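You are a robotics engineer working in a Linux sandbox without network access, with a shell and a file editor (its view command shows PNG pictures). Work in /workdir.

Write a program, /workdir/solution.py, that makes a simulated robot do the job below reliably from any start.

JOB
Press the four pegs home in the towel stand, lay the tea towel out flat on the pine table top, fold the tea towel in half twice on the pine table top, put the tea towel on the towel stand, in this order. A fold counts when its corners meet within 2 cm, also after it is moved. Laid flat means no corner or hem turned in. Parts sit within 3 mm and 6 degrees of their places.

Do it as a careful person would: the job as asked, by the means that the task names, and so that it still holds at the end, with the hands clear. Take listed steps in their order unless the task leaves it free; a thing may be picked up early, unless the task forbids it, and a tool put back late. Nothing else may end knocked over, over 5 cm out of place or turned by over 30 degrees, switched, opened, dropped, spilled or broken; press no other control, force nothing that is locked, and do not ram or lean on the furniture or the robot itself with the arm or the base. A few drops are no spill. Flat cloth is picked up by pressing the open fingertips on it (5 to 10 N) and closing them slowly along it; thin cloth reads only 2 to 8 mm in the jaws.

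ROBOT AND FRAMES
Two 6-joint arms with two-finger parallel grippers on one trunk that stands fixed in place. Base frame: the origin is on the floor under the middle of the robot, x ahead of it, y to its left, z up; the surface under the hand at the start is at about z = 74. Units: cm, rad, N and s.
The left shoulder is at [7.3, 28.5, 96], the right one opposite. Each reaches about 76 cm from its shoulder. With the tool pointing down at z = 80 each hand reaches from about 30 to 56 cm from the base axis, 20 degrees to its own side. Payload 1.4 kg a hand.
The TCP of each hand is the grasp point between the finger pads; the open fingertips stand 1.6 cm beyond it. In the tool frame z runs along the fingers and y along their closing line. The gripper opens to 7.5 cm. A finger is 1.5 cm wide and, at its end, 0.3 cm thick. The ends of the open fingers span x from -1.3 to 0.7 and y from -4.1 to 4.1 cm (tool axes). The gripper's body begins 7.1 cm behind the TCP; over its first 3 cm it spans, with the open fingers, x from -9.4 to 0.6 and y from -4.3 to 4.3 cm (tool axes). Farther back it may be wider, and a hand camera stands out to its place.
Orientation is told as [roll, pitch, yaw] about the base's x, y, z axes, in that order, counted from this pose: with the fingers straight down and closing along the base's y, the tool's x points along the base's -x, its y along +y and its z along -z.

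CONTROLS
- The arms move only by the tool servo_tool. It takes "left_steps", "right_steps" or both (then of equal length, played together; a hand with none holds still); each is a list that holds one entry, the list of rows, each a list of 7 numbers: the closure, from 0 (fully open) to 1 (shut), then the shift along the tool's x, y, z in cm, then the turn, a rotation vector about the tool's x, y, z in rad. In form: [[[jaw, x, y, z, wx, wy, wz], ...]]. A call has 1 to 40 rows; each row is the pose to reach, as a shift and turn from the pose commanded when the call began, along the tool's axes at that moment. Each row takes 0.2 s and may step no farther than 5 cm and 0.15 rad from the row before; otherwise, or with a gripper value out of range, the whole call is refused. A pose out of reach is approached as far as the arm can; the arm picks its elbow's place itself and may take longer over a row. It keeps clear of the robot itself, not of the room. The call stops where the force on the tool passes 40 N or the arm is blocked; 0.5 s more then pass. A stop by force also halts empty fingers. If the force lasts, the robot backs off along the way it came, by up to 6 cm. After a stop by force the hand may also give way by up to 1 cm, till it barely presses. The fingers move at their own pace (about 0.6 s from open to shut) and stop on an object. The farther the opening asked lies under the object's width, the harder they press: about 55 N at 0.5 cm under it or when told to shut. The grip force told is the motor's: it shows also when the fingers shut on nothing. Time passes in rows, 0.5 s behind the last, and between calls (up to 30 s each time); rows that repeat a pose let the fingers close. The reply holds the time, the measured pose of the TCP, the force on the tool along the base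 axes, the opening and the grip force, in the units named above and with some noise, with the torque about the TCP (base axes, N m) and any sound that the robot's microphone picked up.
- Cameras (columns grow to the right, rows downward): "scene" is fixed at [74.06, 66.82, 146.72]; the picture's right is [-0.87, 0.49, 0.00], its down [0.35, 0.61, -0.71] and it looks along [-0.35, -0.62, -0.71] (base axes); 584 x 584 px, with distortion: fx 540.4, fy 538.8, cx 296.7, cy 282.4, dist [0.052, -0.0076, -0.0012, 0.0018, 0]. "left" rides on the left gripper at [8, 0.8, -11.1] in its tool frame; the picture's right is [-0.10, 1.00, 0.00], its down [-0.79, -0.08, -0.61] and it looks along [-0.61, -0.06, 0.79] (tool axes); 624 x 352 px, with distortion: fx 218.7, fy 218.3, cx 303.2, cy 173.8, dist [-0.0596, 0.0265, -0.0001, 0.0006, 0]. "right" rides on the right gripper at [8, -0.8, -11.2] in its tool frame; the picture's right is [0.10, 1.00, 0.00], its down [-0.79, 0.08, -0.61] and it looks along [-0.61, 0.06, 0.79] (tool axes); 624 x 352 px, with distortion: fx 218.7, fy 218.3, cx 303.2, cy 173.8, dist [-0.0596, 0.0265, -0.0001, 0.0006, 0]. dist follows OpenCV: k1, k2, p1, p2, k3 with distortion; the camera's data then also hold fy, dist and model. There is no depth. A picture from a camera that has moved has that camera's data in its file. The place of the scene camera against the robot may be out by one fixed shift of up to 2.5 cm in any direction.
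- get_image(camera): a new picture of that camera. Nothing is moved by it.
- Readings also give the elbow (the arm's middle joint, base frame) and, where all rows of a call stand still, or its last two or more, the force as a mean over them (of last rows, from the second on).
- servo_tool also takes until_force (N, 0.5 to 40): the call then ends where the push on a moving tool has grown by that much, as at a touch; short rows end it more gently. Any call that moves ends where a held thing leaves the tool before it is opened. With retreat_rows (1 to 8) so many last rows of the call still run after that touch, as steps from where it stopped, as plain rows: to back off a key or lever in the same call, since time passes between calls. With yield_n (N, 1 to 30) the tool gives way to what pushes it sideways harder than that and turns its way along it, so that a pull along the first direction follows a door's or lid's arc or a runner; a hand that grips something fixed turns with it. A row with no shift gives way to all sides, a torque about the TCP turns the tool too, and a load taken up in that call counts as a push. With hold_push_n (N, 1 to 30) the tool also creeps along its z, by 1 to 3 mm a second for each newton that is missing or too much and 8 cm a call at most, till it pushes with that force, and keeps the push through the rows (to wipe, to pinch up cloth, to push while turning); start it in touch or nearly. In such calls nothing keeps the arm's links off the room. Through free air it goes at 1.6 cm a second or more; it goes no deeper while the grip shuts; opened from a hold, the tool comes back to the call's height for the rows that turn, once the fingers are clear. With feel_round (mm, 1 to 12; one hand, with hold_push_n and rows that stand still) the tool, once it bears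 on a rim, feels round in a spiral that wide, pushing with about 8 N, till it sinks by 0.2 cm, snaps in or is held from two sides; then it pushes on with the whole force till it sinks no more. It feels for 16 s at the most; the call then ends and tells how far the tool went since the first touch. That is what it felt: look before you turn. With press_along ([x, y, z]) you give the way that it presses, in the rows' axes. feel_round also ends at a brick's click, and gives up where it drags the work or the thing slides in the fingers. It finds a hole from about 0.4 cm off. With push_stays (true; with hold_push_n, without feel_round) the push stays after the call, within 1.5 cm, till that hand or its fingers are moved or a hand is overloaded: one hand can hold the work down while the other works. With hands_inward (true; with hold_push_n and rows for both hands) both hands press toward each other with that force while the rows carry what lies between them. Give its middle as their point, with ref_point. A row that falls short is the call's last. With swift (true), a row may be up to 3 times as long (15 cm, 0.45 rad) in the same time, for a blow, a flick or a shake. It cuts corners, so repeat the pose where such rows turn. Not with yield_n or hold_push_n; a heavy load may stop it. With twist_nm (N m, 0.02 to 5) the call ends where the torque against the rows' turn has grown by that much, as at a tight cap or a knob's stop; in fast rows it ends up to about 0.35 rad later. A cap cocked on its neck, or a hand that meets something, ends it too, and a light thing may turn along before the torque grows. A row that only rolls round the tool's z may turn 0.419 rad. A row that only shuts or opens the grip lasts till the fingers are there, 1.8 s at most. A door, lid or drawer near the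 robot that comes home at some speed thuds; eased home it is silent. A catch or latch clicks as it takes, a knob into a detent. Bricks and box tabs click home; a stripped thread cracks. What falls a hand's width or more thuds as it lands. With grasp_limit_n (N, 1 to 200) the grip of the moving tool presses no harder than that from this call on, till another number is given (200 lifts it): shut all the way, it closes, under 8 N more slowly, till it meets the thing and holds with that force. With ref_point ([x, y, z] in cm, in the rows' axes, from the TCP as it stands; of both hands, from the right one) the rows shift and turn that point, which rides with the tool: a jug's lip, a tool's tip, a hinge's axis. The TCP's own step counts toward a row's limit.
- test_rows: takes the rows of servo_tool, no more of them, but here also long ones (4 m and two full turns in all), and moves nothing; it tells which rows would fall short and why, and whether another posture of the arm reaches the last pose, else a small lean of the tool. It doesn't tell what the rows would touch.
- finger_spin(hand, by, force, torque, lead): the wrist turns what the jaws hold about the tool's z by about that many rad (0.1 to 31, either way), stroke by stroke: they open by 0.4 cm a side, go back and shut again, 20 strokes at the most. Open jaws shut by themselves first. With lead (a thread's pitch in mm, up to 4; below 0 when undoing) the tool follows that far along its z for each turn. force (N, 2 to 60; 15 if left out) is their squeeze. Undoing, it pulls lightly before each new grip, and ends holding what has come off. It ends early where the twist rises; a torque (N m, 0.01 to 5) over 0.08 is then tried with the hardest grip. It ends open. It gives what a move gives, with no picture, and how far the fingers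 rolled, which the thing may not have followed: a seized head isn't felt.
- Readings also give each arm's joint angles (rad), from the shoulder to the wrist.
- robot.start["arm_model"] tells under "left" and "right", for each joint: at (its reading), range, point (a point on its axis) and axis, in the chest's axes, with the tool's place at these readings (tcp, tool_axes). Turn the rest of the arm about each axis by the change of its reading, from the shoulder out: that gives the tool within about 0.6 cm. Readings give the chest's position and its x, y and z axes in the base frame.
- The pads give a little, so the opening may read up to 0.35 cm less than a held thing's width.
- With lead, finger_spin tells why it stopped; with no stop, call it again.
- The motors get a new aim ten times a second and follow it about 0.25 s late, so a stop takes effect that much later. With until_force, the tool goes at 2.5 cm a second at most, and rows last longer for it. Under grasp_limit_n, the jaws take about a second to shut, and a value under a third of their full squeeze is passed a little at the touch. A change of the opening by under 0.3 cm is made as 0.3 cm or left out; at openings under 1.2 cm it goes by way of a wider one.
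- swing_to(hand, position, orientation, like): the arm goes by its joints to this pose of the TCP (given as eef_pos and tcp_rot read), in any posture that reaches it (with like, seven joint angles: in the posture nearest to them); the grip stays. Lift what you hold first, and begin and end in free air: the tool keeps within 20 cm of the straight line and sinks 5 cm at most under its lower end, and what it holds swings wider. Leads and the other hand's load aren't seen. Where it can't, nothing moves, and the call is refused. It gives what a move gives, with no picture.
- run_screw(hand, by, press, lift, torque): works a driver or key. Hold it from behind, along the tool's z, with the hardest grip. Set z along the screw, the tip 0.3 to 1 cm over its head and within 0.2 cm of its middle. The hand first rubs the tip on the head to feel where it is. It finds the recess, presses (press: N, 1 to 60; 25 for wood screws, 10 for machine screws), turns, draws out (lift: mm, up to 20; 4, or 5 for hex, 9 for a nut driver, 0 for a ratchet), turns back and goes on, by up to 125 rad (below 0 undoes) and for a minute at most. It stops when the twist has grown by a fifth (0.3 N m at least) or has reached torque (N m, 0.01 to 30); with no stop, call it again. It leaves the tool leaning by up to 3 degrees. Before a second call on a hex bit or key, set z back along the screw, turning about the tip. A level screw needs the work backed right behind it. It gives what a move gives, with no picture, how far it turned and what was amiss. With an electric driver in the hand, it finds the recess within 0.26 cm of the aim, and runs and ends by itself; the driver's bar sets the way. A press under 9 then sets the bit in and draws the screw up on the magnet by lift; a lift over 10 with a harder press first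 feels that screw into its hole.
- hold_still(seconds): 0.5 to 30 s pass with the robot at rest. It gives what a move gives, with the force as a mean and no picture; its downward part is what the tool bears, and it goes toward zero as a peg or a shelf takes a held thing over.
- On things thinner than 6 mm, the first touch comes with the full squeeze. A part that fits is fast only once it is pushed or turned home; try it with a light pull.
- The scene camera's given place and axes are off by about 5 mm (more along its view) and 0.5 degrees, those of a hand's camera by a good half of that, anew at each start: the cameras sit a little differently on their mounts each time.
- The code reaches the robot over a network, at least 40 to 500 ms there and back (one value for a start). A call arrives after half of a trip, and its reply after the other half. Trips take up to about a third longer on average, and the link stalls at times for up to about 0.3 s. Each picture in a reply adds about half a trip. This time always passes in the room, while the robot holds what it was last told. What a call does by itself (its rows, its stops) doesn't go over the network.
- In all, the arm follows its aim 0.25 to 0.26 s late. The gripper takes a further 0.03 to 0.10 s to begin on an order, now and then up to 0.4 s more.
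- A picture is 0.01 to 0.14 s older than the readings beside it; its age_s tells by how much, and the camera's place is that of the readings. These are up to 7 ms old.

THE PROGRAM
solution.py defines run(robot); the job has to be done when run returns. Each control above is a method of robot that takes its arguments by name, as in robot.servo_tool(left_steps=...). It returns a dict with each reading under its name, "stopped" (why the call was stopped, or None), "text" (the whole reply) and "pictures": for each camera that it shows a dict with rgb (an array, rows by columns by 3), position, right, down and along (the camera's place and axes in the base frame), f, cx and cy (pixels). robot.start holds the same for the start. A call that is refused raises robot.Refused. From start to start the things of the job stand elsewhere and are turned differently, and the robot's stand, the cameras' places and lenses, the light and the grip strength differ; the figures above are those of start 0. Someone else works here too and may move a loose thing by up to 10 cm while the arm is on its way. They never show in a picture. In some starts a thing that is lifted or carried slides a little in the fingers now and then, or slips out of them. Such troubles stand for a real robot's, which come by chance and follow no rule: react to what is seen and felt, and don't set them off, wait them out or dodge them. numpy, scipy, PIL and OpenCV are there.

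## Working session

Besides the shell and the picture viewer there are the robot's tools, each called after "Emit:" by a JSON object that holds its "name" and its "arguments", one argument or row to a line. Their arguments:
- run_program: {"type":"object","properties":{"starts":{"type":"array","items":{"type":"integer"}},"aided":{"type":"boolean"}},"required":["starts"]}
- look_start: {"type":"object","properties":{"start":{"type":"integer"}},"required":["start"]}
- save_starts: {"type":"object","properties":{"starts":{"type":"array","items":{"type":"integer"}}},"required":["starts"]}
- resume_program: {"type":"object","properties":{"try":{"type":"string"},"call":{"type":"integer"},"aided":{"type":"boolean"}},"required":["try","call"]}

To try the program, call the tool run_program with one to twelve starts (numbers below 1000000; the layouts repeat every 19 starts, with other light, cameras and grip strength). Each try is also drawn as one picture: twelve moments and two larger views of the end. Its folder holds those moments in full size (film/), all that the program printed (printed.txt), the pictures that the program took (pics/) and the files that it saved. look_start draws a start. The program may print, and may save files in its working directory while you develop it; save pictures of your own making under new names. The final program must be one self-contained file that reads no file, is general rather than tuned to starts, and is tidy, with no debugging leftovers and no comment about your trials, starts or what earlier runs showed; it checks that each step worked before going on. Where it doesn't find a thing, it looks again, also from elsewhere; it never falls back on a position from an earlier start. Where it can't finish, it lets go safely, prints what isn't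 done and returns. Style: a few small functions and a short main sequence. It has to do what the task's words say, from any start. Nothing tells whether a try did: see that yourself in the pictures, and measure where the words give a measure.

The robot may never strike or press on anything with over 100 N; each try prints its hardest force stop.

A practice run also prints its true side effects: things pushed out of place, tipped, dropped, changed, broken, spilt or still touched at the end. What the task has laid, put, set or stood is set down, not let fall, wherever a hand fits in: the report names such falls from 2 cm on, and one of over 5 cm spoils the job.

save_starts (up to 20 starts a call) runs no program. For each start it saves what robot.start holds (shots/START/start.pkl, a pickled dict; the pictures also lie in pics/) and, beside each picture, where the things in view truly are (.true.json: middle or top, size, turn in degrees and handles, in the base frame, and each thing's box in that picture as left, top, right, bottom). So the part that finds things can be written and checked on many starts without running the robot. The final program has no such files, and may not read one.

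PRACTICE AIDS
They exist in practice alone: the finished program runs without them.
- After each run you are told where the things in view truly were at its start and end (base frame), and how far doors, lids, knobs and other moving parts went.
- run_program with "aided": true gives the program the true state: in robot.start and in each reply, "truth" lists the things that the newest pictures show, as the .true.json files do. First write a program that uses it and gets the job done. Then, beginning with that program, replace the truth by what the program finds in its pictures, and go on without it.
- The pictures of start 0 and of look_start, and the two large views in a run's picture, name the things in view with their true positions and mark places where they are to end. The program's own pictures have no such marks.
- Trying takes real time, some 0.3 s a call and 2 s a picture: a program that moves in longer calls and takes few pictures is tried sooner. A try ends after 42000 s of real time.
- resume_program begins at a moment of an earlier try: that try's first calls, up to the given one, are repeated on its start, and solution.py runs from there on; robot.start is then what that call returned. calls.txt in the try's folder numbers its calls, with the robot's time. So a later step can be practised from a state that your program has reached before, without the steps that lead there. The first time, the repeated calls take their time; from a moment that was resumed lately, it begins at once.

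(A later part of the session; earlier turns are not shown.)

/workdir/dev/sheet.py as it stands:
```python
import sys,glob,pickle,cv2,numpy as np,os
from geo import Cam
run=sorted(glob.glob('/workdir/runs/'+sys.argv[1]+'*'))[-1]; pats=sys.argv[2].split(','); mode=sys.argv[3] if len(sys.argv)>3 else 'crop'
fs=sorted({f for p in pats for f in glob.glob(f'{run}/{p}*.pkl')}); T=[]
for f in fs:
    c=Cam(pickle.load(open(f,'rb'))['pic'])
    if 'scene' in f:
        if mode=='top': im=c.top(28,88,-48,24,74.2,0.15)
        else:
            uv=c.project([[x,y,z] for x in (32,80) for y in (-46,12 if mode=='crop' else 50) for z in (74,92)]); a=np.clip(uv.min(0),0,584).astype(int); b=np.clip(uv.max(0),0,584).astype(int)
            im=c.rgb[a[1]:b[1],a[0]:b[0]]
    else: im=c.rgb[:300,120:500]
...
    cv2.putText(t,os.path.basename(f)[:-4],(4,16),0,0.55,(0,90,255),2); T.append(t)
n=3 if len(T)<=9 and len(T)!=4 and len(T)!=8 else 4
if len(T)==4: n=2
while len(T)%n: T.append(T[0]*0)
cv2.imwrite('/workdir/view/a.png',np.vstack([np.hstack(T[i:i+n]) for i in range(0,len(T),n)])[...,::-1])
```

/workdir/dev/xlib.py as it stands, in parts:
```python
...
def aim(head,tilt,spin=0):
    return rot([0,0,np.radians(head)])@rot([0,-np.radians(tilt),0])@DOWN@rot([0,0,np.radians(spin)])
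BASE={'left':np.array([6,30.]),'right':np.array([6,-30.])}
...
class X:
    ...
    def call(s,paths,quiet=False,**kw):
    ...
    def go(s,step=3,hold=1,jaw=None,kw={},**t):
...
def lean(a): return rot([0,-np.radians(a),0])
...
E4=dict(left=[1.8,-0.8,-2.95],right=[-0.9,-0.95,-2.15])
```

Emit:
{"name": "run_program", "arguments": {
  "starts": [4],
  "aided": true
}}

```text
start 4: the program ran to its end; ended at 34 s after 21 calls; force stops 0; side effects: none; picture: runs/008_start4/film.png
truly, at the start (base frame, cm): towel stand middle [52.1, 24.2, 74.8], turned -116.0 degrees; pine peg middle [36.4, -20.9, 77.4], turned -86.0 degrees; pine peg middle [36.8, -26.1, 77.4], turned -86.0 degrees; pine peg middle [37.2, -31.3, 77.4], turned -86.0 degrees; pine peg middle [37.5, -36.5, 77.4], turned -86.0 degrees; tea towel middle [58.4, -30.1, 75.2], its own corners [[44.1, -16.2, 74.1], [46.0, -40.5, 74.1], [71.2, -42.8, 74.1], [70.9, -19.5, 74.1]], 48% lying open; pine table top top [69.5, 40.0, 74.0], turned -90.0 degrees; towel stand top [52.1, 24.2, 75.7], turned -116.0 degrees; peg tray middle [37.0, -28.7, 74.6], turned -86.0 degrees
truly, at the end (base frame, cm): towel stand middle [52.1, 24.2, 74.8], turned -116.0 degrees; pine peg middle [36.4, -20.9, 77.4], turned -86.0 degrees; pine peg middle [36.8, -26.1, 77.4], turned -86.0 degrees; pine peg middle [37.2, -31.3, 77.4], turned -86.0 degrees; pine peg middle [37.5, -36.5, 77.4], turned -86.0 degrees; tea towel middle [61.5, -20.9, 74.2], its own corners [[43.2, -3.0, 74.6], [42.7, -36.0, 74.1], [69.4, -38.4, 74.1], [69.0, -4.5, 74.1]], 82% lying open; pine table top top [69.5, 40.0, 74.0], turned -90.0 degrees; towel stand top [52.1, 24.2, 75.7], turned -116.0 degrees; peg tray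 middle [37.0, -28.7, 74.6], turned -86.0 degrees
ss {'centre': [58.4, -30.1, 75.2], 'top_z': 78.5, 'own_corners': [[44.2, -16.0, 74.1], [46.3, -40.5, 74.1], [71.2, -42.8, 74.1], [70.9, -19.5, 74.1]], 'lies_open': 0.48}
  18.4 l tip [ 45.31 -17.39  74.6 ] err [ 0.11 -0.37  1.78] [ 0.3 -1.  -0.1] F [-3.62  4.41  5.14] w 0.15 52.2   [43s]
  18.4 r tip [ 48.25 -39.56  74.08] err [ 1.   -0.15  1.28] [ 1.8  0.5 -0.2] F [0.3  0.08 4.36] w 0.25 17.2   [43s]
  20.1 l tip [ 45.04 -16.87  78.3 ] err [-0.14  0.13 -0.7 ] [ 0.7  0.3 -0.2] F [-1.3  3.  -1.1] w 0.15 52.2   [9s]
  20.1 r tip [ 46.9  -39.41  78.42] err [-0.28 -0.01 -0.58] [-0.6  0.1  0.1] F [ 0.4  0.1 -2.1] w 0.25 17.5   [9s]
   SNAP 1 lift {'centre': [58.0, -30.1, 75.4], 'top_z': 79.6, 'own_corners': [[44.4, -15.3, 77.8], [47.1, -40.3, 78.3], [71.2, -42.8, 74.1], [70.9, -19.5, 74.1]], 'lies_open': 0.5}
  22.7 l tip [47.53 -9.59 91.37] err [-0.45 -0.09 -0.62] [ 0.7 -0.  -0.2] F [ 5.5 -5.9  1.8] w 0.15 52.5   [11s]
  22.7 r tip [ 47.99 -36.47  91.69] err [ 0.01  0.03 -0.3 ] [-0.6  0.2 -0.1] F [-5.6  1.9 -2.3] w 0.25 17.3   [11s]
  26.1 l tip [ 46.02  -3.66 114.32] err [ 0.04 -0.41 -0.66] [ 0.8 -0.3 -0.2] F [ 0.46 -0.6  -0.41] w 0.15 51.5   [16s]
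  26.1 r tip [ 45.64 -34.47 114.31] err [-0.33  0.26 -0.67] [-1.4 -0.7  0.3] F [ 1.3   0.15 -0.03] w 0.25 16.8   [16s]
   SNAP 2 hang {'centre': [45.9, -21.3, 96.6], 'top_z': 115.7, 'own_corners': [[45.5, -2.7, 113.9], [45.6, -35.2, 114.7], [44.5, -38.8, 78.0], [45.8, -5.1, 77.0]], 'lies_open': 0.09}
  29.9 l tip [44.96 -3.38 75.01] err [ 0.44 -0.11 -0.01] [-0.8 -0.9  0.3] F [ 5.2 -3.9 -1.6] w 0.15 51.5   [17s]
  29.9 r tip [ 44.57 -34.02  75.23] err [0.06 0.69 0.22] [ 0.3 -1.4 -0.3] F [-2.3  1.3  1.3] w 0.25 17.8   [17s]
   SNAP 3 laid {'centre': [61.5, -20.8, 74.4], 'top_z': 76.7, 'own_corners': [[44.5, -2.0, 74.9], [44.8, -34.7, 75.1], [69.4, -38.4, 74.1], [69.0, -4.5, 74.1]], 'lies_open': 0.8}
  31.5 l tip [44.53 -3.25 74.95] err [ 0.03  0.01 -0.06] [ 0.  -0.3  0.3] F [-1.1  0.1 -2.6] w 3.04 0.1   [3s]
  31.5 r tip [ 44.46 -34.27  75.1 ] err [-0.04  0.46  0.1 ] [ 0.  -0.6 -0.2] F [-1.9  0.8 -0.2] w 3.04 0.1   [3s]
  33.8 l tip [41.99 -0.96 87.6 ] err [ 0.01  0.03 -0.39] [ 0.6  0.1 -0.2] F [-0.9  0.3 -1.2] w 3.04 0.1   [2s]
  33.8 r tip [ 42.01 -37.01  87.71] err [ 0.02 -0.02 -0.29] [-0.6 -0.3  0.2] F [ 0.1  0.5 -0.4] w 3.04 0.1   [2s]
   SNAP 4 off {'centre': [61.5, -20.9, 74.2], 'top_z': 75.8, 'own_corners': [[43.2, -3.0, 74.6], [42.7, -36.0, 74.1], [69.4, -38.4, 74.1], [69.0, -4.5, 74.1]], 'lies_open': 0.82}
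```

```bash
cd /workdir; grep -E "reach|SNAP 0" $(ls -d runs/* | tail -1)/printed.txt; cd dev; python3 sheet.py 008 0
```

```text
   SNAP 0 press {'centre': [58.4, -30.1, 75.2], 'top_z': 78.5, 'own_corners': [[44.2, -16.0, 74.1], [46.3, -40.5, 74.1], [71.2, -42.8, 74.1], [70.9, -19.5, 74.1]], 'lies_open': 0.48}
```

View /workdir/view/a.png

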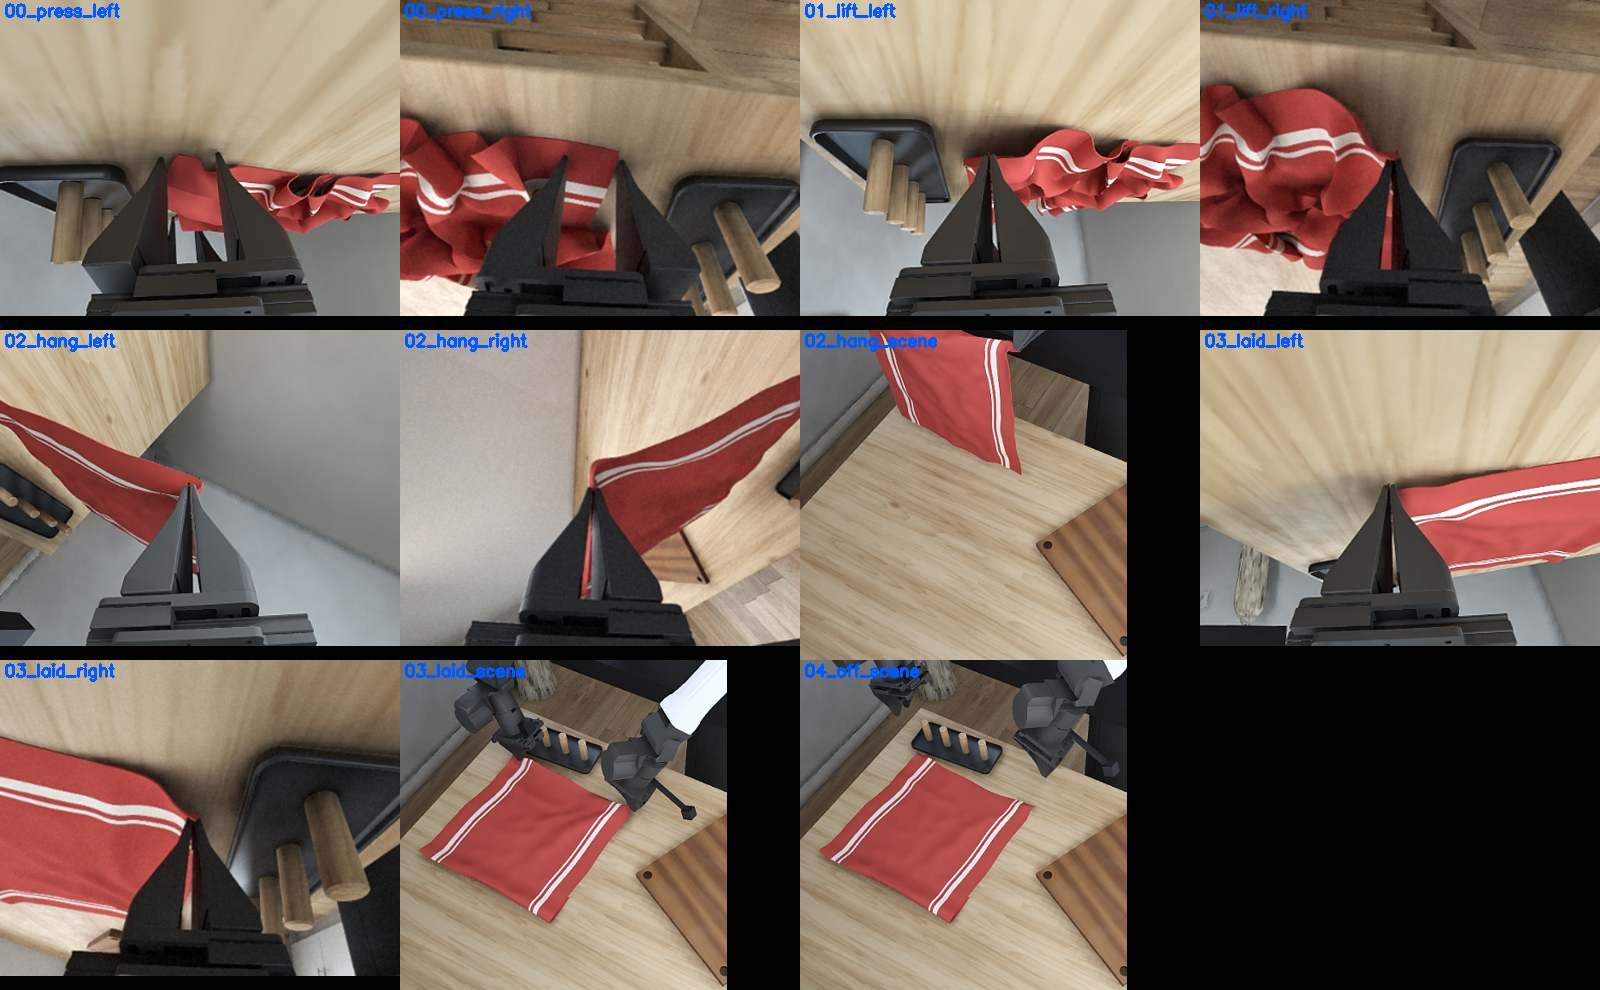

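```bash
cd /workdir; cat runs/008_start4/calls.txt | tr '\n' ';'; cat > dev/x3.py <<'EOF'
def run(robot):
    x=X(robot,E4)
    def both(X_,z,l,w=31.5,yc=-19): return dict(left=(np.array([X_,yc+w/2,z]),lean(l)@aim(-90,25)),right=(np.array([X_,yc-w/2,z]),lean(l)@aim(90,15)))
    def show(r,t):
        T=[q for q in r['truth'] if q['name']=='tea towel'][0]; c=np.array(T['own_corners'])
        print('  t %.2f'%t,'top',c[:2].mean(0)[[0,2]],'bottom',c[2][[0,2]],c[3][[0,2]],'mid',T['centre'][0],T['centre'][2])
    for P in ([(55,115,65),(65,115,78)],[(42,115,60),(54,115,72),(66,115,84)]):
        x.go(**both(45 if len(P)==2 else 30,115,55),step=2.5,hold=6,kw=dict(quiet=True))
        t0=x.r['clock']
        r=x.call({h:[(*both(*p)[h],1) for p in P] for h in BASE},swift=True); show(r,r['clock']-t0)
        for i in range(5):
            g=robot.get_image(camera='left'); show(g,-1)
EOF
cat dev/xlib.py dev/x3.py > solution.py
```

```text
1 3.4 s servo_tool;2 5.5 s servo_tool;3 6.9 s servo_tool;4 7.0 s get_image;5 7.2 s get_image;6 18.4 s servo_tool;7 20.1 s servo_tool;8 20.2 s get_image;9 20.4 s get_image;10 22.7 s servo_tool;11 26.1 s servo_tool;12 26.3 s get_image;13 26.4 s get_image;14 26.6 s get_image;15 29.9 s servo_tool;16 30.1 s get_image;17 30.2 s get_image;18 30.4 s get_image;19 31.5 s servo_tool;20 33.8 s servo_tool;21 33.9 s get_image;
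```

Emit:
{"name": "resume_program", "arguments": {
  "try": "008_start4",
  "call": 12,
  "aided": true
}}

```text
start 4: the program ran to its end; ended at 38 s after 14 calls; force stops 0; side effects: tea towel is still touched; picture: runs/009_start4/film.png
truly, at the start (base frame, cm): towel stand middle [52.1, 24.2, 74.8], turned -116.0 degrees; pine peg middle [36.4, -20.9, 77.4], turned -86.0 degrees; pine peg middle [36.8, -26.1, 77.4], turned -86.0 degrees; pine peg middle [37.2, -31.3, 77.4], turned -86.0 degrees; pine peg middle [37.5, -36.5, 77.4], turned -86.0 degrees; tea towel middle [58.4, -30.1, 75.2], its own corners [[44.1, -16.2, 74.1], [46.0, -40.5, 74.1], [71.2, -42.8, 74.1], [70.9, -19.5, 74.1]], 48% lying open; pine table top top [69.5, 40.0, 74.0], turned -90.0 degrees; towel stand top [52.1, 24.2, 75.7], turned -116.0 degrees; peg tray middle [37.0, -28.7, 74.6], turned -86.0 degrees
truly, at the end (base frame, cm): towel stand middle [52.1, 24.2, 74.8], turned -116.0 degrees; pine peg middle [37.2, -31.3, 77.4], turned -86.0 degrees; pine peg middle [37.5, -36.5, 77.4], turned -86.0 degrees; tea towel middle [68.0, -20.4, 97.5], its own corners [[66.4, -2.1, 114.8], [66.1, -34.8, 115.0], [68.0, -37.4, 78.4], [70.5, -3.8, 78.4]], 12% lying open; pine table top top [69.5, 40.0, 74.0], turned -90.0 degrees; towel stand top [52.1, 24.2, 75.7], turned -116.0 degrees
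  29.9 l tip [ 64.79  -3.36 115.35] err [-0.2  -0.1   0.35] [ 0.1 -0.4  0.3] F [ 3.6 -3.6  1.4] w 0.15 51.4   [8s]
  29.9 r tip [ 65.74 -34.21 115.19] err [0.74 0.52 0.2 ] [-0.2 -0.4  0. ] F [-6.2  1.8 -3.5] w 0.25 17.1   [8s]
  t 1.50 top [ 65.   115.35] bottom [69.5 79.3] [72.1 79.2] mid 67.0 97.9
  t -1.00 top [ 65.   115.35] bottom [62.7 79.2] [61.  78.6] mid 64.1 97.9
  t -1.00 top [ 65.   115.35] bottom [57.6 80. ] [56.7 79.6] mid 62.7 98.1
  t -1.00 top [ 65.   115.35] bottom [57.5 80. ] [60.7 78.7] mid 63.9 97.9
  t -1.00 top [ 65.   115.35] bottom [64.4 79. ] [68.3 78.5] mid 66.4 97.9
  t -1.00 top [ 65.   115.35] bottom [69.7 79.4] [73.5 79.3] mid 67.9 98.0
  37.0 l tip [ 66.76  -2.97 115.04] err [0.77 0.3  0.05] [ 0.4 -0.9  0.4] F [-7.9  6.2 -4.6] w 0.15 52.2   [6s]
  37.0 r tip [ 66.24 -34.   114.46] err [ 0.25  0.71 -0.53] [-0.2 -1.3 -0.2] F [-6.1  2.5 -2.3] w 0.25 17.1   [6s]
  t 1.30 top [ 66.3  114.85] bottom [79.6 81.2] [83.8 83.3] mid 73.3 99.0
  t -1.00 top [ 66.25 114.85] bottom [79.  80.7] [81.4 81.3] mid 73.0 98.8
  t -1.00 top [ 66.25 114.85] bottom [73.1 79.1] [73.4 78.8] mid 68.7 97.6
  t -1.00 top [ 66.25 114.85] bottom [59.7 78.9] [61.2 78.8] mid 63.9 97.7
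  t -1.00 top [ 66.25 114.9 ] bottom [53.1 81.1] [55.5 80.5] mid 62.9 98.0
  t -1.00 top [ 66.25 114.9 ] bottom [62.6 78.5] [64.5 78.4] mid 66.0 97.5
```

```bash
cd /workdir; cat $(ls -d runs/* | tail -1)/calls.txt | tr '\n' ';'
```

```text
1 3.4 s servo_tool;2 5.5 s servo_tool;3 6.9 s servo_tool;4 7.0 s get_image;5 7.2 s get_image;6 18.4 s servo_tool;7 20.1 s servo_tool;8 20.2 s get_image;9 20.4 s get_image;10 22.7 s servo_tool;11 26.1 s servo_tool;12 26.3 s get_image;13 28.4 s servo_tool;14 29.9 s servo_tool;15 30.1 s get_image;16 30.2 s get_image;17 30.4 s get_image;18 30.6 s get_image;19 30.8 s get_image;20 35.7 s servo_tool;21 37.0 s servo_tool;22 37.2 s get_image;23 37.4 s get_image;24 37.6 s get_image;25 37.8 s get_image;26 38.0 s get_image;
```

```bash
cd /workdir; ls -la . dev runs; cat dev/xlib.py
```

```text
.:
total 44
drwxr-xr-x  8 agent agent 4096 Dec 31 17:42 .
drwxr-xr-x 22 root  root  4096 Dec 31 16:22 ..
drwxr-xr-x  2 agent agent 4096 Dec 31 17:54 dev
drwxr-xr-x  2 agent agent 4096 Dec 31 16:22 pics
drwxr-xr-x 12 agent agent 4096 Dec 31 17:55 runs
drwxr-xr-x 21 agent agent 4096 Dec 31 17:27 shots
-rw-r--r--  1 agent agent 5610 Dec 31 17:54 solution.py
drwxr-xr-x  3 agent agent 4096 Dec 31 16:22 start0
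drwxr-xr-x  2 agent agent 4096 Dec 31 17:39 view

dev:
total 1432
drwxr-xr-x 2 agent agent   4096 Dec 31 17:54 .
drwxr-xr-x 8 agent agent   4096 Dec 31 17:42 ..
-rw-r--r-- 1 agent agent 627020 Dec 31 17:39 fit13.pkl
-rw-r--r-- 1 agent agent 687052 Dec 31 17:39 fit4.pkl
-rw-r--r-- 1 agent agent  28434 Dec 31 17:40 fitb13.pkl
-rw-r--r-- 1 agent agent  28434 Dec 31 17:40 fitb4.pkl
-rw-r--r-- 1 agent agent   1648 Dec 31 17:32 geo.py
-rw-r--r-- 1 agent agent   1574 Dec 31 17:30 kin.py
-rw-r--r-- 1 agent agent   4940 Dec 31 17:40 o13.txt
-rw-r--r-- 1 agent agent   4969 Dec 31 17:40 o4.txt
-rw-r--r-- 1 agent agent   1169 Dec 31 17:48 sheet.py
-rw-r--r-- 1 agent agent    741 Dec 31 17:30 t1.py
-rw-r--r-- 1 agent agent    891 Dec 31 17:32 t2.py
-rw-r--r-- 1 agent agent    720 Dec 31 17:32 t3.py
-rw-r--r-- 1 agent agent    621 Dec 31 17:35 t4.py
-rw-r--r-- 1 agent agent   1086 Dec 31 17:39 t5.py
-rw-r--r-- 1 agent agent   2814 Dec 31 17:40 t6.py
-rw-r--r-- 1 agent agent   1119 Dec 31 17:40 t7.py
-rw-r--r-- 1 agent agent   4028 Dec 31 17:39 track.py
-rw-r--r-- 1 agent agent   1212 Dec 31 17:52 x1.py
-rw-r--r-- 1 agent agent    740 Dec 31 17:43 x2.py
-rw-r--r-- 1 agent agent    798 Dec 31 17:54 x3.py
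-rw-r--r-- 1 agent agent   4812 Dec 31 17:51 xlib.py

runs:
total 48
drwxr-xr-x 12 agent agent 4096 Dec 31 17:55 .
drwxr-xr-x  8 agent agent 4096 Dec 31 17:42 ..
drwxr-xr-x  4 agent agent 4096 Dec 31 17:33 002_start0
drwxr-xr-x  4 agent agent 4096 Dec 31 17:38 003_start13
drwxr-xr-x  4 agent agent 4096 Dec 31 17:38 003_start4
drwxr-xr-x  4 agent agent 4096 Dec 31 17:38 003_start6
drwxr-xr-x  4 agent agent 4096 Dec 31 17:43 004_start4
drwxr-xr-x  4 agent agent 4096 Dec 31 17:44 005_start4
drwxr-xr-x  4 agent agent 4096 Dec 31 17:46 006_start4
drwxr-xr-x  4 agent agent 4096 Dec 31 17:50 007_start4
drwxr-xr-x  4 agent agent 4096 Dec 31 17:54 008_start4
drwxr-xr-x  4 agent agent 4096 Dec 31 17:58 009_start4
import numpy as np, pickle, time, os, sys, cv2
from scipy.spatial.transform import Rotation as Rot
np.set_printoptions(precision=2,suppress=True,linewidth=200)
DOWN = np.diag([-1.0, 1.0, -1.0])
def rot(v): return Rot.from_rotvec(np.asarray(v,float)).as_matrix()
def vec(R): return Rot.from_matrix(R).as_rotvec()
def aim(head,tilt,spin=0):
    return rot([0,0,np.radians(head)])@rot([0,-np.radians(tilt),0])@DOWN@rot([0,0,np.radians(spin)])
BASE={'left':np.array([6,30.]),'right':np.array([6,-30.])}
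def radial(h,p):
    d=np.array(p[:2])-BASE[h]; return np.degrees(np.arctan2(d[1],d[0]))
def posture(h,p,R):
    w=np.asarray(p,float)-16.55*R[:,2]-4.4*R[:,0]
    d=w[:2]-BASE[h]; u=np.r_[d/np.linalg.norm(d),0]; n=np.array([-u[1],u[0],0])
    z=R[:,2]-n*(R[:,2]@n); z/=np.linalg.norm(z)
    e=w-7.4*z-np.r_[BASE[h],96]-2*u
    x=np.cross(n,z)
    return 51.45-np.linalg.norm(e), np.arctan2(-x@R[:,1],x@R[:,0])
class X:
    def __init__(s,robot,E):
        s.robot=robot; s.r=dict(robot.start); s.E={h:np.radians(E[h]) for h in E}; s.n=0
        s.cmd={h:s.read(h) for h in BASE}; s.jaw={h:0. if s.r[h+'_gripper_width']>7 else 1. for h in BASE}; s.t0=time.time()
        s.goal={h:s.true(h) for h in BASE}
    def read(s,h): return np.array(s.r[h+'_eef_pos']),Rot.from_euler('xyz',s.r[h+'_tcp_rot']).as_matrix()@DOWN
    def err(s,h,p,R): return rot(rot([0,0,-posture(h,p,R)[1]])@s.E[h])
    def true(s,h):
        p,R=s.read(h); return p,R@s.err(h,p,R)
    def tip(s,h):
        p,R=s.true(h); return p+1.6*R[:,2]
    def call(s,paths,quiet=False,**kw):
        "paths: hand -> list of (tip,R,jaw), true frame"
        n=max(len(v) for v in paths.values())
        for a in range(0,n,40):
            args={}; last={}
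            for h,v in paths.items():
                v=(v+[v[-1]]*(n-len(v)))[a:a+40]; p0,R0=s.cmd[h]; rows=[]
                for tip,R,j in v:
                    p=np.asarray(tip,float)-1.6*R[:,2]; Rr=R@s.err(h,p,R).T
                    rows.append([float(j),*(R0.T@(p-p0)),*vec(R0.T@Rr)])
                args[h+'_steps']=[rows]; last[h]=(p,Rr); s.jaw[h]=float(j)
            t=time.time(); r=s.robot.servo_tool(**args,**kw); s.r.update(r)
            extra={k:v for k,v in r.items() if k not in s.robot.start and 'joints allow' not in k and 'mean force' not in k}
            for h in paths:
                s.cmd[h]=last[h]
                e=s.read(h)[0]-last[h][0]
                if r['stopped'] or 'hold_push_n' in kw or 'until_force' in kw: s.cmd[h]=s.read(h)
                if not quiet: print(f"{r['clock']:6.1f} {h[0]} tip",s.tip(h),'err',e,np.degrees(vec(last[h][1].T@s.read(h)[1])).round(1),'F',np.array(r.get(h+'_mean force',r[h+'_wrist_force'])),'w',r[h+'_gripper_width'],r[h+'_finger_force'],r['stopped'] or '',extra or '',f'[{time.time()-t:.0f}s]')
            if r['stopped']: break
        return r
    def now(s,h):
        p,Rr=s.cmd[h]; R=Rr@s.err(h,p,Rr); return p+1.6*R[:,2],R
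    def go(s,step=3,hold=1,jaw=None,kw={},**t):
        "t: hand -> (tip,R) or list of them"
        t={h:(v if isinstance(v,list) else [v]) for h,v in t.items()}
        cur={h:s.now(h) for h in t}; paths={h:[] for h in t}
        for i in range(max(len(v) for v in t.values())):
            nx={h:(np.array(v[min(i,len(v)-1)][0],float),v[min(i,len(v)-1)][1]) for h,v in t.items()}
            n=max(max(int(np.linalg.norm(nx[h][0]-cur[h][0])/step)+1,int(np.linalg.norm(vec(cur[h][1].T@nx[h][1]))/0.12)+1) for h in t)
            for h in t:
                (p0,R0),(p,R)=cur[h],nx[h]
                m=posture(h,p-1.6*R[:,2],R)
                if m[0]<0.3 or abs(m[1])>2: print('  !! reach',h,p,m)
                paths[h]+=[(p0+(p-p0)*k/n,R0@rot(vec(R0.T@R)*k/n),s.jaw[h] if jaw is None else jaw) for k in range(1,n+1)]
            cur=nx
        return s.call({h:v+[v[-1]]*hold for h,v in paths.items()},**kw)
    def grip(s,hands,jaws,**kw):
        return s.call({h:[(*s.now(h),j) for j in jaws] for h in hands},**kw)
    def snap(s,name,cams=('scene',)):
        for c in cams:
            g=s.robot.get_image(camera=c); p=g['pictures'][c]
            pickle.dump(dict(pic=p,r={k:v for k,v in s.r.items() if k!='pictures'},truth=g.get('truth')),open(f'{s.n:02d}_{name}_{c}.pkl','wb'))
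            if c==cams[0]:
                T=[t for t in g.get('truth',[]) if t['name']=='tea towel']; s.truth=g.get('truth')
                if T: s.towel=T[0]; print('   SNAP',s.n,name,{k:v for k,v in T[0].items() if k not in('name','box','corners')})
        s.n+=1
UP=np.array([0,0,1.])
def lean(a): return rot([0,-np.radians(a),0])
def reachy(h,tip,f,rng,margin=1.5):
    for t in rng:
        R=f(t); m=posture(h,np.array(tip)-1.6*R[:,2],R)
        if m[0]>margin and abs(m[1])<1.95: return R
    print('  no reach',h,tip,m); return R
E4=dict(left=[1.8,-0.8,-2.95],right=[-0.9,-0.95,-2.15])
```

```bash
cd /workdir; cat dev/geo.py dev/track.py dev/sheet.py dev/x1.py dev/x3.py dev/kin.py
```

```text
import numpy as np, cv2, json, pickle
class Cam:
    def __init__(s,p):
        s.rgb=p.get('rgb'); s.pos=np.array(p['position'],float)
        R=np.array([p['right'],p['down'],p['along']],float); u,_,v=np.linalg.svd(R); s.R=u@v
        s.K=np.array([[p['f'],0,p['cx']],[0,p.get('fy',p['f']),p['cy']],[0,0,1.]]); s.dist=np.array(p.get('dist',np.zeros(5)),float)
    def project(s,P):
        P=np.asarray(P,float); c=(P-s.pos)@s.R.T
        z=np.maximum(c[...,2],1e-3); x=c[...,0]/z; y=c[...,1]/z
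        r2=np.minimum(x*x+y*y,4); k1,k2,p1,p2,k3=s.dist
        g=1+r2*(k1+r2*(k2+r2*k3))
        return np.stack([s.K[0,0]*(x*g+2*p1*x*y+p2*(r2+2*x*x))+s.K[0,2], s.K[1,1]*(y*g+p1*(r2+2*y*y)+2*p2*x*y)+s.K[1,2]],-1)
    def rays(s,uv):
        uv=np.asarray(uv,float); n=cv2.undistortPointsIter(uv.reshape(-1,1,2),s.K,s.dist,None,None,(3,30,1e-6)).reshape(-1,2)
        return (np.c_[n,np.ones(len(n))]@s.R).reshape(uv.shape[:-1]+(3,))
    def on_plane(s,uv,z):
        d=s.rays(uv); return s.pos+d*((z-s.pos[2])/d[...,2:3])
    def top(s,x0,x1,y0,y1,z,res):
        "rows: x from far to near; columns: y from left to right"
        X,Y=np.meshgrid(np.arange(x1,x0,-res),np.arange(y1,y0,-res),indexing='ij')
        uv=s.project(np.stack([X,Y,np.full_like(X,z)],-1)).astype(np.float32)
        return cv2.remap(s.rgb,uv[...,0],uv[...,1],cv2.INTER_CUBIC)
def start(s):
    d=pickle.load(open(f'/workdir/shots/{s}/start.pkl','rb'))
    t=json.load(open(f'/workdir/shots/{s}/pics/000_scene.true.json'))['things']
    return d,t
def load(path):
    p=json.load(open(path.replace('.png','.json'))); p['rgb']=cv2.imread(path)[...,::-1].copy(); return Cam(p)
from geo import *
from kin import *
from scipy import ndimage as ndi
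from scipy.optimize import least_squares
import copy
def toolpose(r,h):
    return np.array(r[h+'_eef_pos']),Rot.from_euler('xyz',r[h+'_tcp_rot']).as_matrix()@DOWN
def grip_mask(cam,p,R,w):
    m=np.zeros(cam.rgb.shape[:2],np.uint8)
    parts=[[(x,y,z) for x in (-9,-0.2) for y in (-5.3,5.3) for z in (-7,-10)]]
    for s in (-1,1):
        a=w/2
        parts.append([(x,s*(a+y),1.8) for x in (-1.3,0.8) for y in (0,0.4)]+[(x,s*(a+y),-6) for x in (-4,0.8) for y in (0,2.6)]+[(x,s*(a+y),-7.5) for x in (-9,0.5) for y in (-3,2.6)])
    for P in parts:
        uv=cam.project(p+np.array(P)@R.T)
        cv2.fillConvexPoly(m,cv2.convexHull(np.round(uv).astype(np.int32)),1)
    return cv2.dilate(m,np.ones((9,9),np.uint8))>0
def seg(a,b,n,out,kind):
    a=np.array(a,float);b=np.array(b,float); t=(np.arange(n)+0.5)/n
    return [(a+(b-a)*u,(b-a)/np.linalg.norm(b-a),np.array(out,float),kind) for u in t]
def model(c,yaw,eye,table=True):
    Q=rot([0,0,yaw]); c=np.array([c[0],c[1],0.]); E=[]
    for k in range(4):
        S=Q@rot([0,0,k*np.pi/2]); n=S[:,0]; t=S[:,1]
        front=(eye-c)@n>14
        z=74 if front else 75.7
        E+=seg(c+14*n-13.5*t+[0,0,z],c+14*n+13.5*t+[0,0,z],40,n,0)
        for a in np.arange(24)*np.pi/12:
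            d=np.array([np.cos(a),np.sin(a),0]); E.append((c+12.3*(n+t)+[0,0,75.7]+HR*d,np.array([-d[1],d[0],0]),d,1))
    if table:
        E+=seg([30,-44,74],[30,124,74],120,[1,0,0],2) if eye[0]>30 else seg([30,-44,74],[30,124,74],120,[1,0,0],2)
        E+=seg([109,-44,74],[109,124,74],100,[-1,0,0],3)
        E+=seg([30,-44,74],[109,-44,74],60,[0,1,0],2)
        E+=seg([30,124,74],[109,124,74],30,[0,-1,0],2)
    return [np.array(x) for x in zip(*E)]
HR=1.0
def moved(cam,x,piv):
    c=copy.copy(cam); Q=rot(x[3:6]); c.pos=piv+x[:3]+Q@(cam.pos-piv); c.R=cam.R@Q.T; return c
def normals(c,P,T,O):
    uv=c.project(P); t=c.project(P+0.02*T)-uv; o=c.project(P+0.02*O)-uv
    n=np.stack([t[:,1],-t[:,0]],1); n/=np.linalg.norm(n,axis=1,keepdims=True)+1e-9
    n*=np.sign((n*o).sum(1))[:,None]
    cc=(P-c.pos)@c.R.T
    ok=(cc[:,2]>2)&(np.hypot(cc[:,0],cc[:,1])<1.9*cc[:,2])&(uv[:,0]>3)&(uv[:,0]<c.rgb.shape[1]-4)&(uv[:,1]>3)&(uv[:,1]<c.rgb.shape[0]-4)
    return uv,n,ok
def chans(rgb,s):
    f=cv2.GaussianBlur(rgb.astype(np.float32),(0,0),s)
    L=np.log(f+10); return L.mean(2),(L[...,0]-L[...,2])
def samp(im,uv): return ndi.map_coordinates(im,[uv[...,1],uv[...,0]],order=1,mode='nearest')
def resp(ch,uv,n,kind,d=0.7):
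    a=samp(ch[0],uv+d*n)-samp(ch[0],uv-d*n); b=samp(ch[1],uv+d*n)-samp(ch[1],uv-d*n)
    k=kind.reshape((-1,)+(1,)*(a.ndim-1))
    return np.where(k==3,b*1.5,np.where(k==0,a-0.5*b,a))
def fit(cam,piv,mask,c,yaw,x0=None,table=True):
    P,T,O,kind=model(c,yaw,cam.pos,table)
    ch=chans(cam.rgb,0.7)
    if x0 is None:
        cb=chans(cam.rgb,3); best=[]
        g=np.radians(np.arange(-8,8.1,1.33))
        for w in np.stack(np.meshgrid(g,g,g),-1).reshape(-1,3):
            uv,n,ok=normals(moved(cam,np.r_[0,0,0,w],piv),P[::3],T[::3],O[::3])
            ok&=samp(mask.astype(np.float32),uv)<0.5
            best.append((np.clip(resp(cb,uv,n,kind[::3],3),-0.2,0.2)[ok].sum(),*w))
        x0=np.r_[0,0,0,max(best)[1:]]
    x=x0.copy()
    for rad in (12,8,5,3,2,2):
        uv,n,ok=normals(moved(cam,x,piv),P,T,O)
        s=np.arange(-rad,rad+.01,0.25); U=uv[:,None]+s[:,None]*n[:,None]
        r=resp(ch,U,n[:,None],kind); r[samp(mask.astype(np.float32),U)>0.1]=0
        k=r.argmax(1); ok&=(r.max(1)>0.03)&(k>0)&(k<len(s)-1)&(samp(mask.astype(np.float32),uv)<0.1)
        tg=U[np.arange(len(U)),k]
        f=lambda x:np.r_[((moved(cam,x,piv).project(P[ok])-tg[ok])*n[ok]).sum(1),x[:3]/2,x[3:]/0.15]
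        o=least_squares(f,x,loss='cauchy',f_scale=rad/5); x=o.x
    res=o.fun[:-6]; cov=np.linalg.inv(o.jac.T@o.jac)
    return x,dict(n=int((abs(res)<0.7).sum()),N=int(ok.sum()),med=np.median(abs(res)) if len(res) else 9,sd=np.sqrt(np.diag(cov)),pts=tg[ok],res=res,P=P[ok],nrm=n[ok],kind=kind[ok])
import sys,glob,pickle,cv2,numpy as np,os
from geo import Cam
run=sorted(glob.glob('/workdir/runs/'+sys.argv[1]+'*'))[-1]; pats=sys.argv[2].split(','); mode=sys.argv[3] if len(sys.argv)>3 else 'crop'
fs=sorted({f for p in pats for f in glob.glob(f'{run}/{p}*.pkl')}); T=[]
for f in fs:
    c=Cam(pickle.load(open(f,'rb'))['pic'])
    if 'scene' in f:
        if mode=='top': im=c.top(28,88,-48,24,74.2,0.15)
        else:
            uv=c.project([[x,y,z] for x in (32,80) for y in (-46,12 if mode=='crop' else 50) for z in (74,92)]); a=np.clip(uv.min(0),0,584).astype(int); b=np.clip(uv.max(0),0,584).astype(int)
            im=c.rgb[a[1]:b[1],a[0]:b[0]]
    else: im=c.rgb[:300,120:500]
    k=min(400/im.shape[1],330/im.shape[0]); im=cv2.resize(im,None,fx=k,fy=k,interpolation=cv2.INTER_CUBIC)
    t=np.zeros((330,400,3),np.uint8); t[:im.shape[0],:im.shape[1]]=im[:330,:400]
    cv2.putText(t,os.path.basename(f)[:-4],(4,16),0,0.55,(0,90,255),2); T.append(t)
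n=3 if len(T)<=9 and len(T)!=4 and len(T)!=8 else 4
if len(T)==4: n=2
while len(T)%n: T.append(T[0]*0)
cv2.imwrite('/workdir/view/a.png',np.vstack([np.hstack(T[i:i+n]) for i in range(0,len(T),n)])[...,::-1])
def pinch(x,T,j0=0.55):
    x.go(**{h:(np.array(p)+3*UP,R) for h,(p,R) in T.items()},jaw=j0)
    x.go(**{h:(np.array(p)-1.2*UP,R) for h,(p,R) in T.items()},step=1.5,hold=1)
    x.snap('press',tuple(T))
    x.grip(T,[(j0*2+1)/3,(j0+2)/3,1,1])
    x.go(**{h:(np.array(p)+5*UP,R) for h,(p,R) in T.items()},step=2)
    x.snap('lift',tuple(T))
def run(robot):
    x=X(robot,E4)
    L=aim(-75,35); R=aim(90,5)
    a=np.array([45.2,-17.0,74.]); b=np.array([47.2,-39.4,74.])
    x.go(left=([42,-8,90],L),right=(b+14*UP,R),jaw=0.55)
    pinch(x,dict(left=(a,L),right=(b,R)))
    def both(X_,z,l,w=31.5,yc=-19): return dict(left=(np.array([X_,yc+w/2,z]),lean(l)@aim(-90,25)),right=(np.array([X_,yc-w/2,z]),lean(l)@aim(90,15)))
    x.go(**both(48,92,20,27,-23),step=2.5)
    x.go(**both(46,115,55),step=2.5,hold=4)
    x.snap('hang',('scene','left','right'))
    P=[(55,115,65),(65,114,78),(68,112,82),(68,105,70),(66,98,55),(62,92,42),(58,87,32),(54,83,22),(51,80,14),(48,78,8),(45,76,4),(44.5,75,4),(44.5,75,4)]
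    x.call({h:[(*both(*p)[h],1) for p in P] for h in BASE},swift=True)
    x.snap('laid',('scene','left','right'))
    x.grip(BASE,[0.6,0.6])
    x.go(**both(42,88,5,w=36),step=2)
    x.snap('off',('scene',))
def run(robot):
    x=X(robot,E4)
    def both(X_,z,l,w=31.5,yc=-19): return dict(left=(np.array([X_,yc+w/2,z]),lean(l)@aim(-90,25)),right=(np.array([X_,yc-w/2,z]),lean(l)@aim(90,15)))
    def show(r,t):
        T=[q for q in r['truth'] if q['name']=='tea towel'][0]; c=np.array(T['own_corners'])
        print('  t %.2f'%t,'top',c[:2].mean(0)[[0,2]],'bottom',c[2][[0,2]],c[3][[0,2]],'mid',T['centre'][0],T['centre'][2])
    for P in ([(55,115,65),(65,115,78)],[(42,115,60),(54,115,72),(66,115,84)]):
        x.go(**both(45 if len(P)==2 else 30,115,55),step=2.5,hold=6,kw=dict(quiet=True))
        t0=x.r['clock']
        r=x.call({h:[(*both(*p)[h],1) for p in P] for h in BASE},swift=True); show(r,r['clock']-t0)
        for i in range(5):
            g=robot.get_image(camera='left'); show(g,-1)
import numpy as np
from scipy.spatial.transform import Rotation as Rot
DOWN = np.diag([-1.0, 1.0, -1.0])
def rot(v): return Rot.from_rotvec(np.asarray(v,float)).as_matrix()
class Kin:
    def __init__(s, model, chest):
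        s.at=np.array(model['at']); s.rng=np.array(model['range']); s.pt=np.array(model['point'])+chest
        s.ax=np.array(model['axis']); s.tcp=np.array(model['tcp'])+chest
        s.R0=Rot.from_matrix(np.array(model['tool_axes']).T).as_matrix()
        s.J=[0,1,3,4,5,6]
    def fk(s,q,jac=False):
        R=np.eye(3); t=np.zeros(3); A=[];P=[]
        for j in s.J:
            a=s.ax[j]/np.linalg.norm(s.ax[j])
            A.append(R@a); P.append(R@s.pt[j]+t)
            Q=rot(a*(q[j]-s.at[j]))
            t=t+R@(s.pt[j]-Q@s.pt[j]); R=R@Q
        p=R@s.tcp+t; R=R@s.R0
        if jac:
            A=np.array(A);P=np.array(P)
            return p,R,np.vstack([np.cross(A,p-P).T,A.T])
        return p,R
    def ik(s,p,R,q=None):
        q=np.array(s.at if q is None else q,float)
        for i in range(60):
            p0,R0,J=s.fk(q,True)
            e=np.r_[p-p0,20*Rot.from_matrix(R@R0.T).as_rotvec()]
            if np.linalg.norm(e)<0.02: break
            J=J*np.r_[1,1,1,20,20,20][:,None]
            d=J.T@np.linalg.solve(J@J.T+1.0*np.eye(6),e)
            d*=min(1,0.4/np.abs(d).max())
            q[s.J]+=d; q=np.clip(q,s.rng[:,0],s.rng[:,1])
        return q,np.linalg.norm(e)
def aim(head,tilt,spin=0):
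    "tool leaning forward by tilt along heading, spun about its z"
    return rot([0,0,head])@rot([0,-tilt,0])@DOWN@rot([0,0,spin])
```

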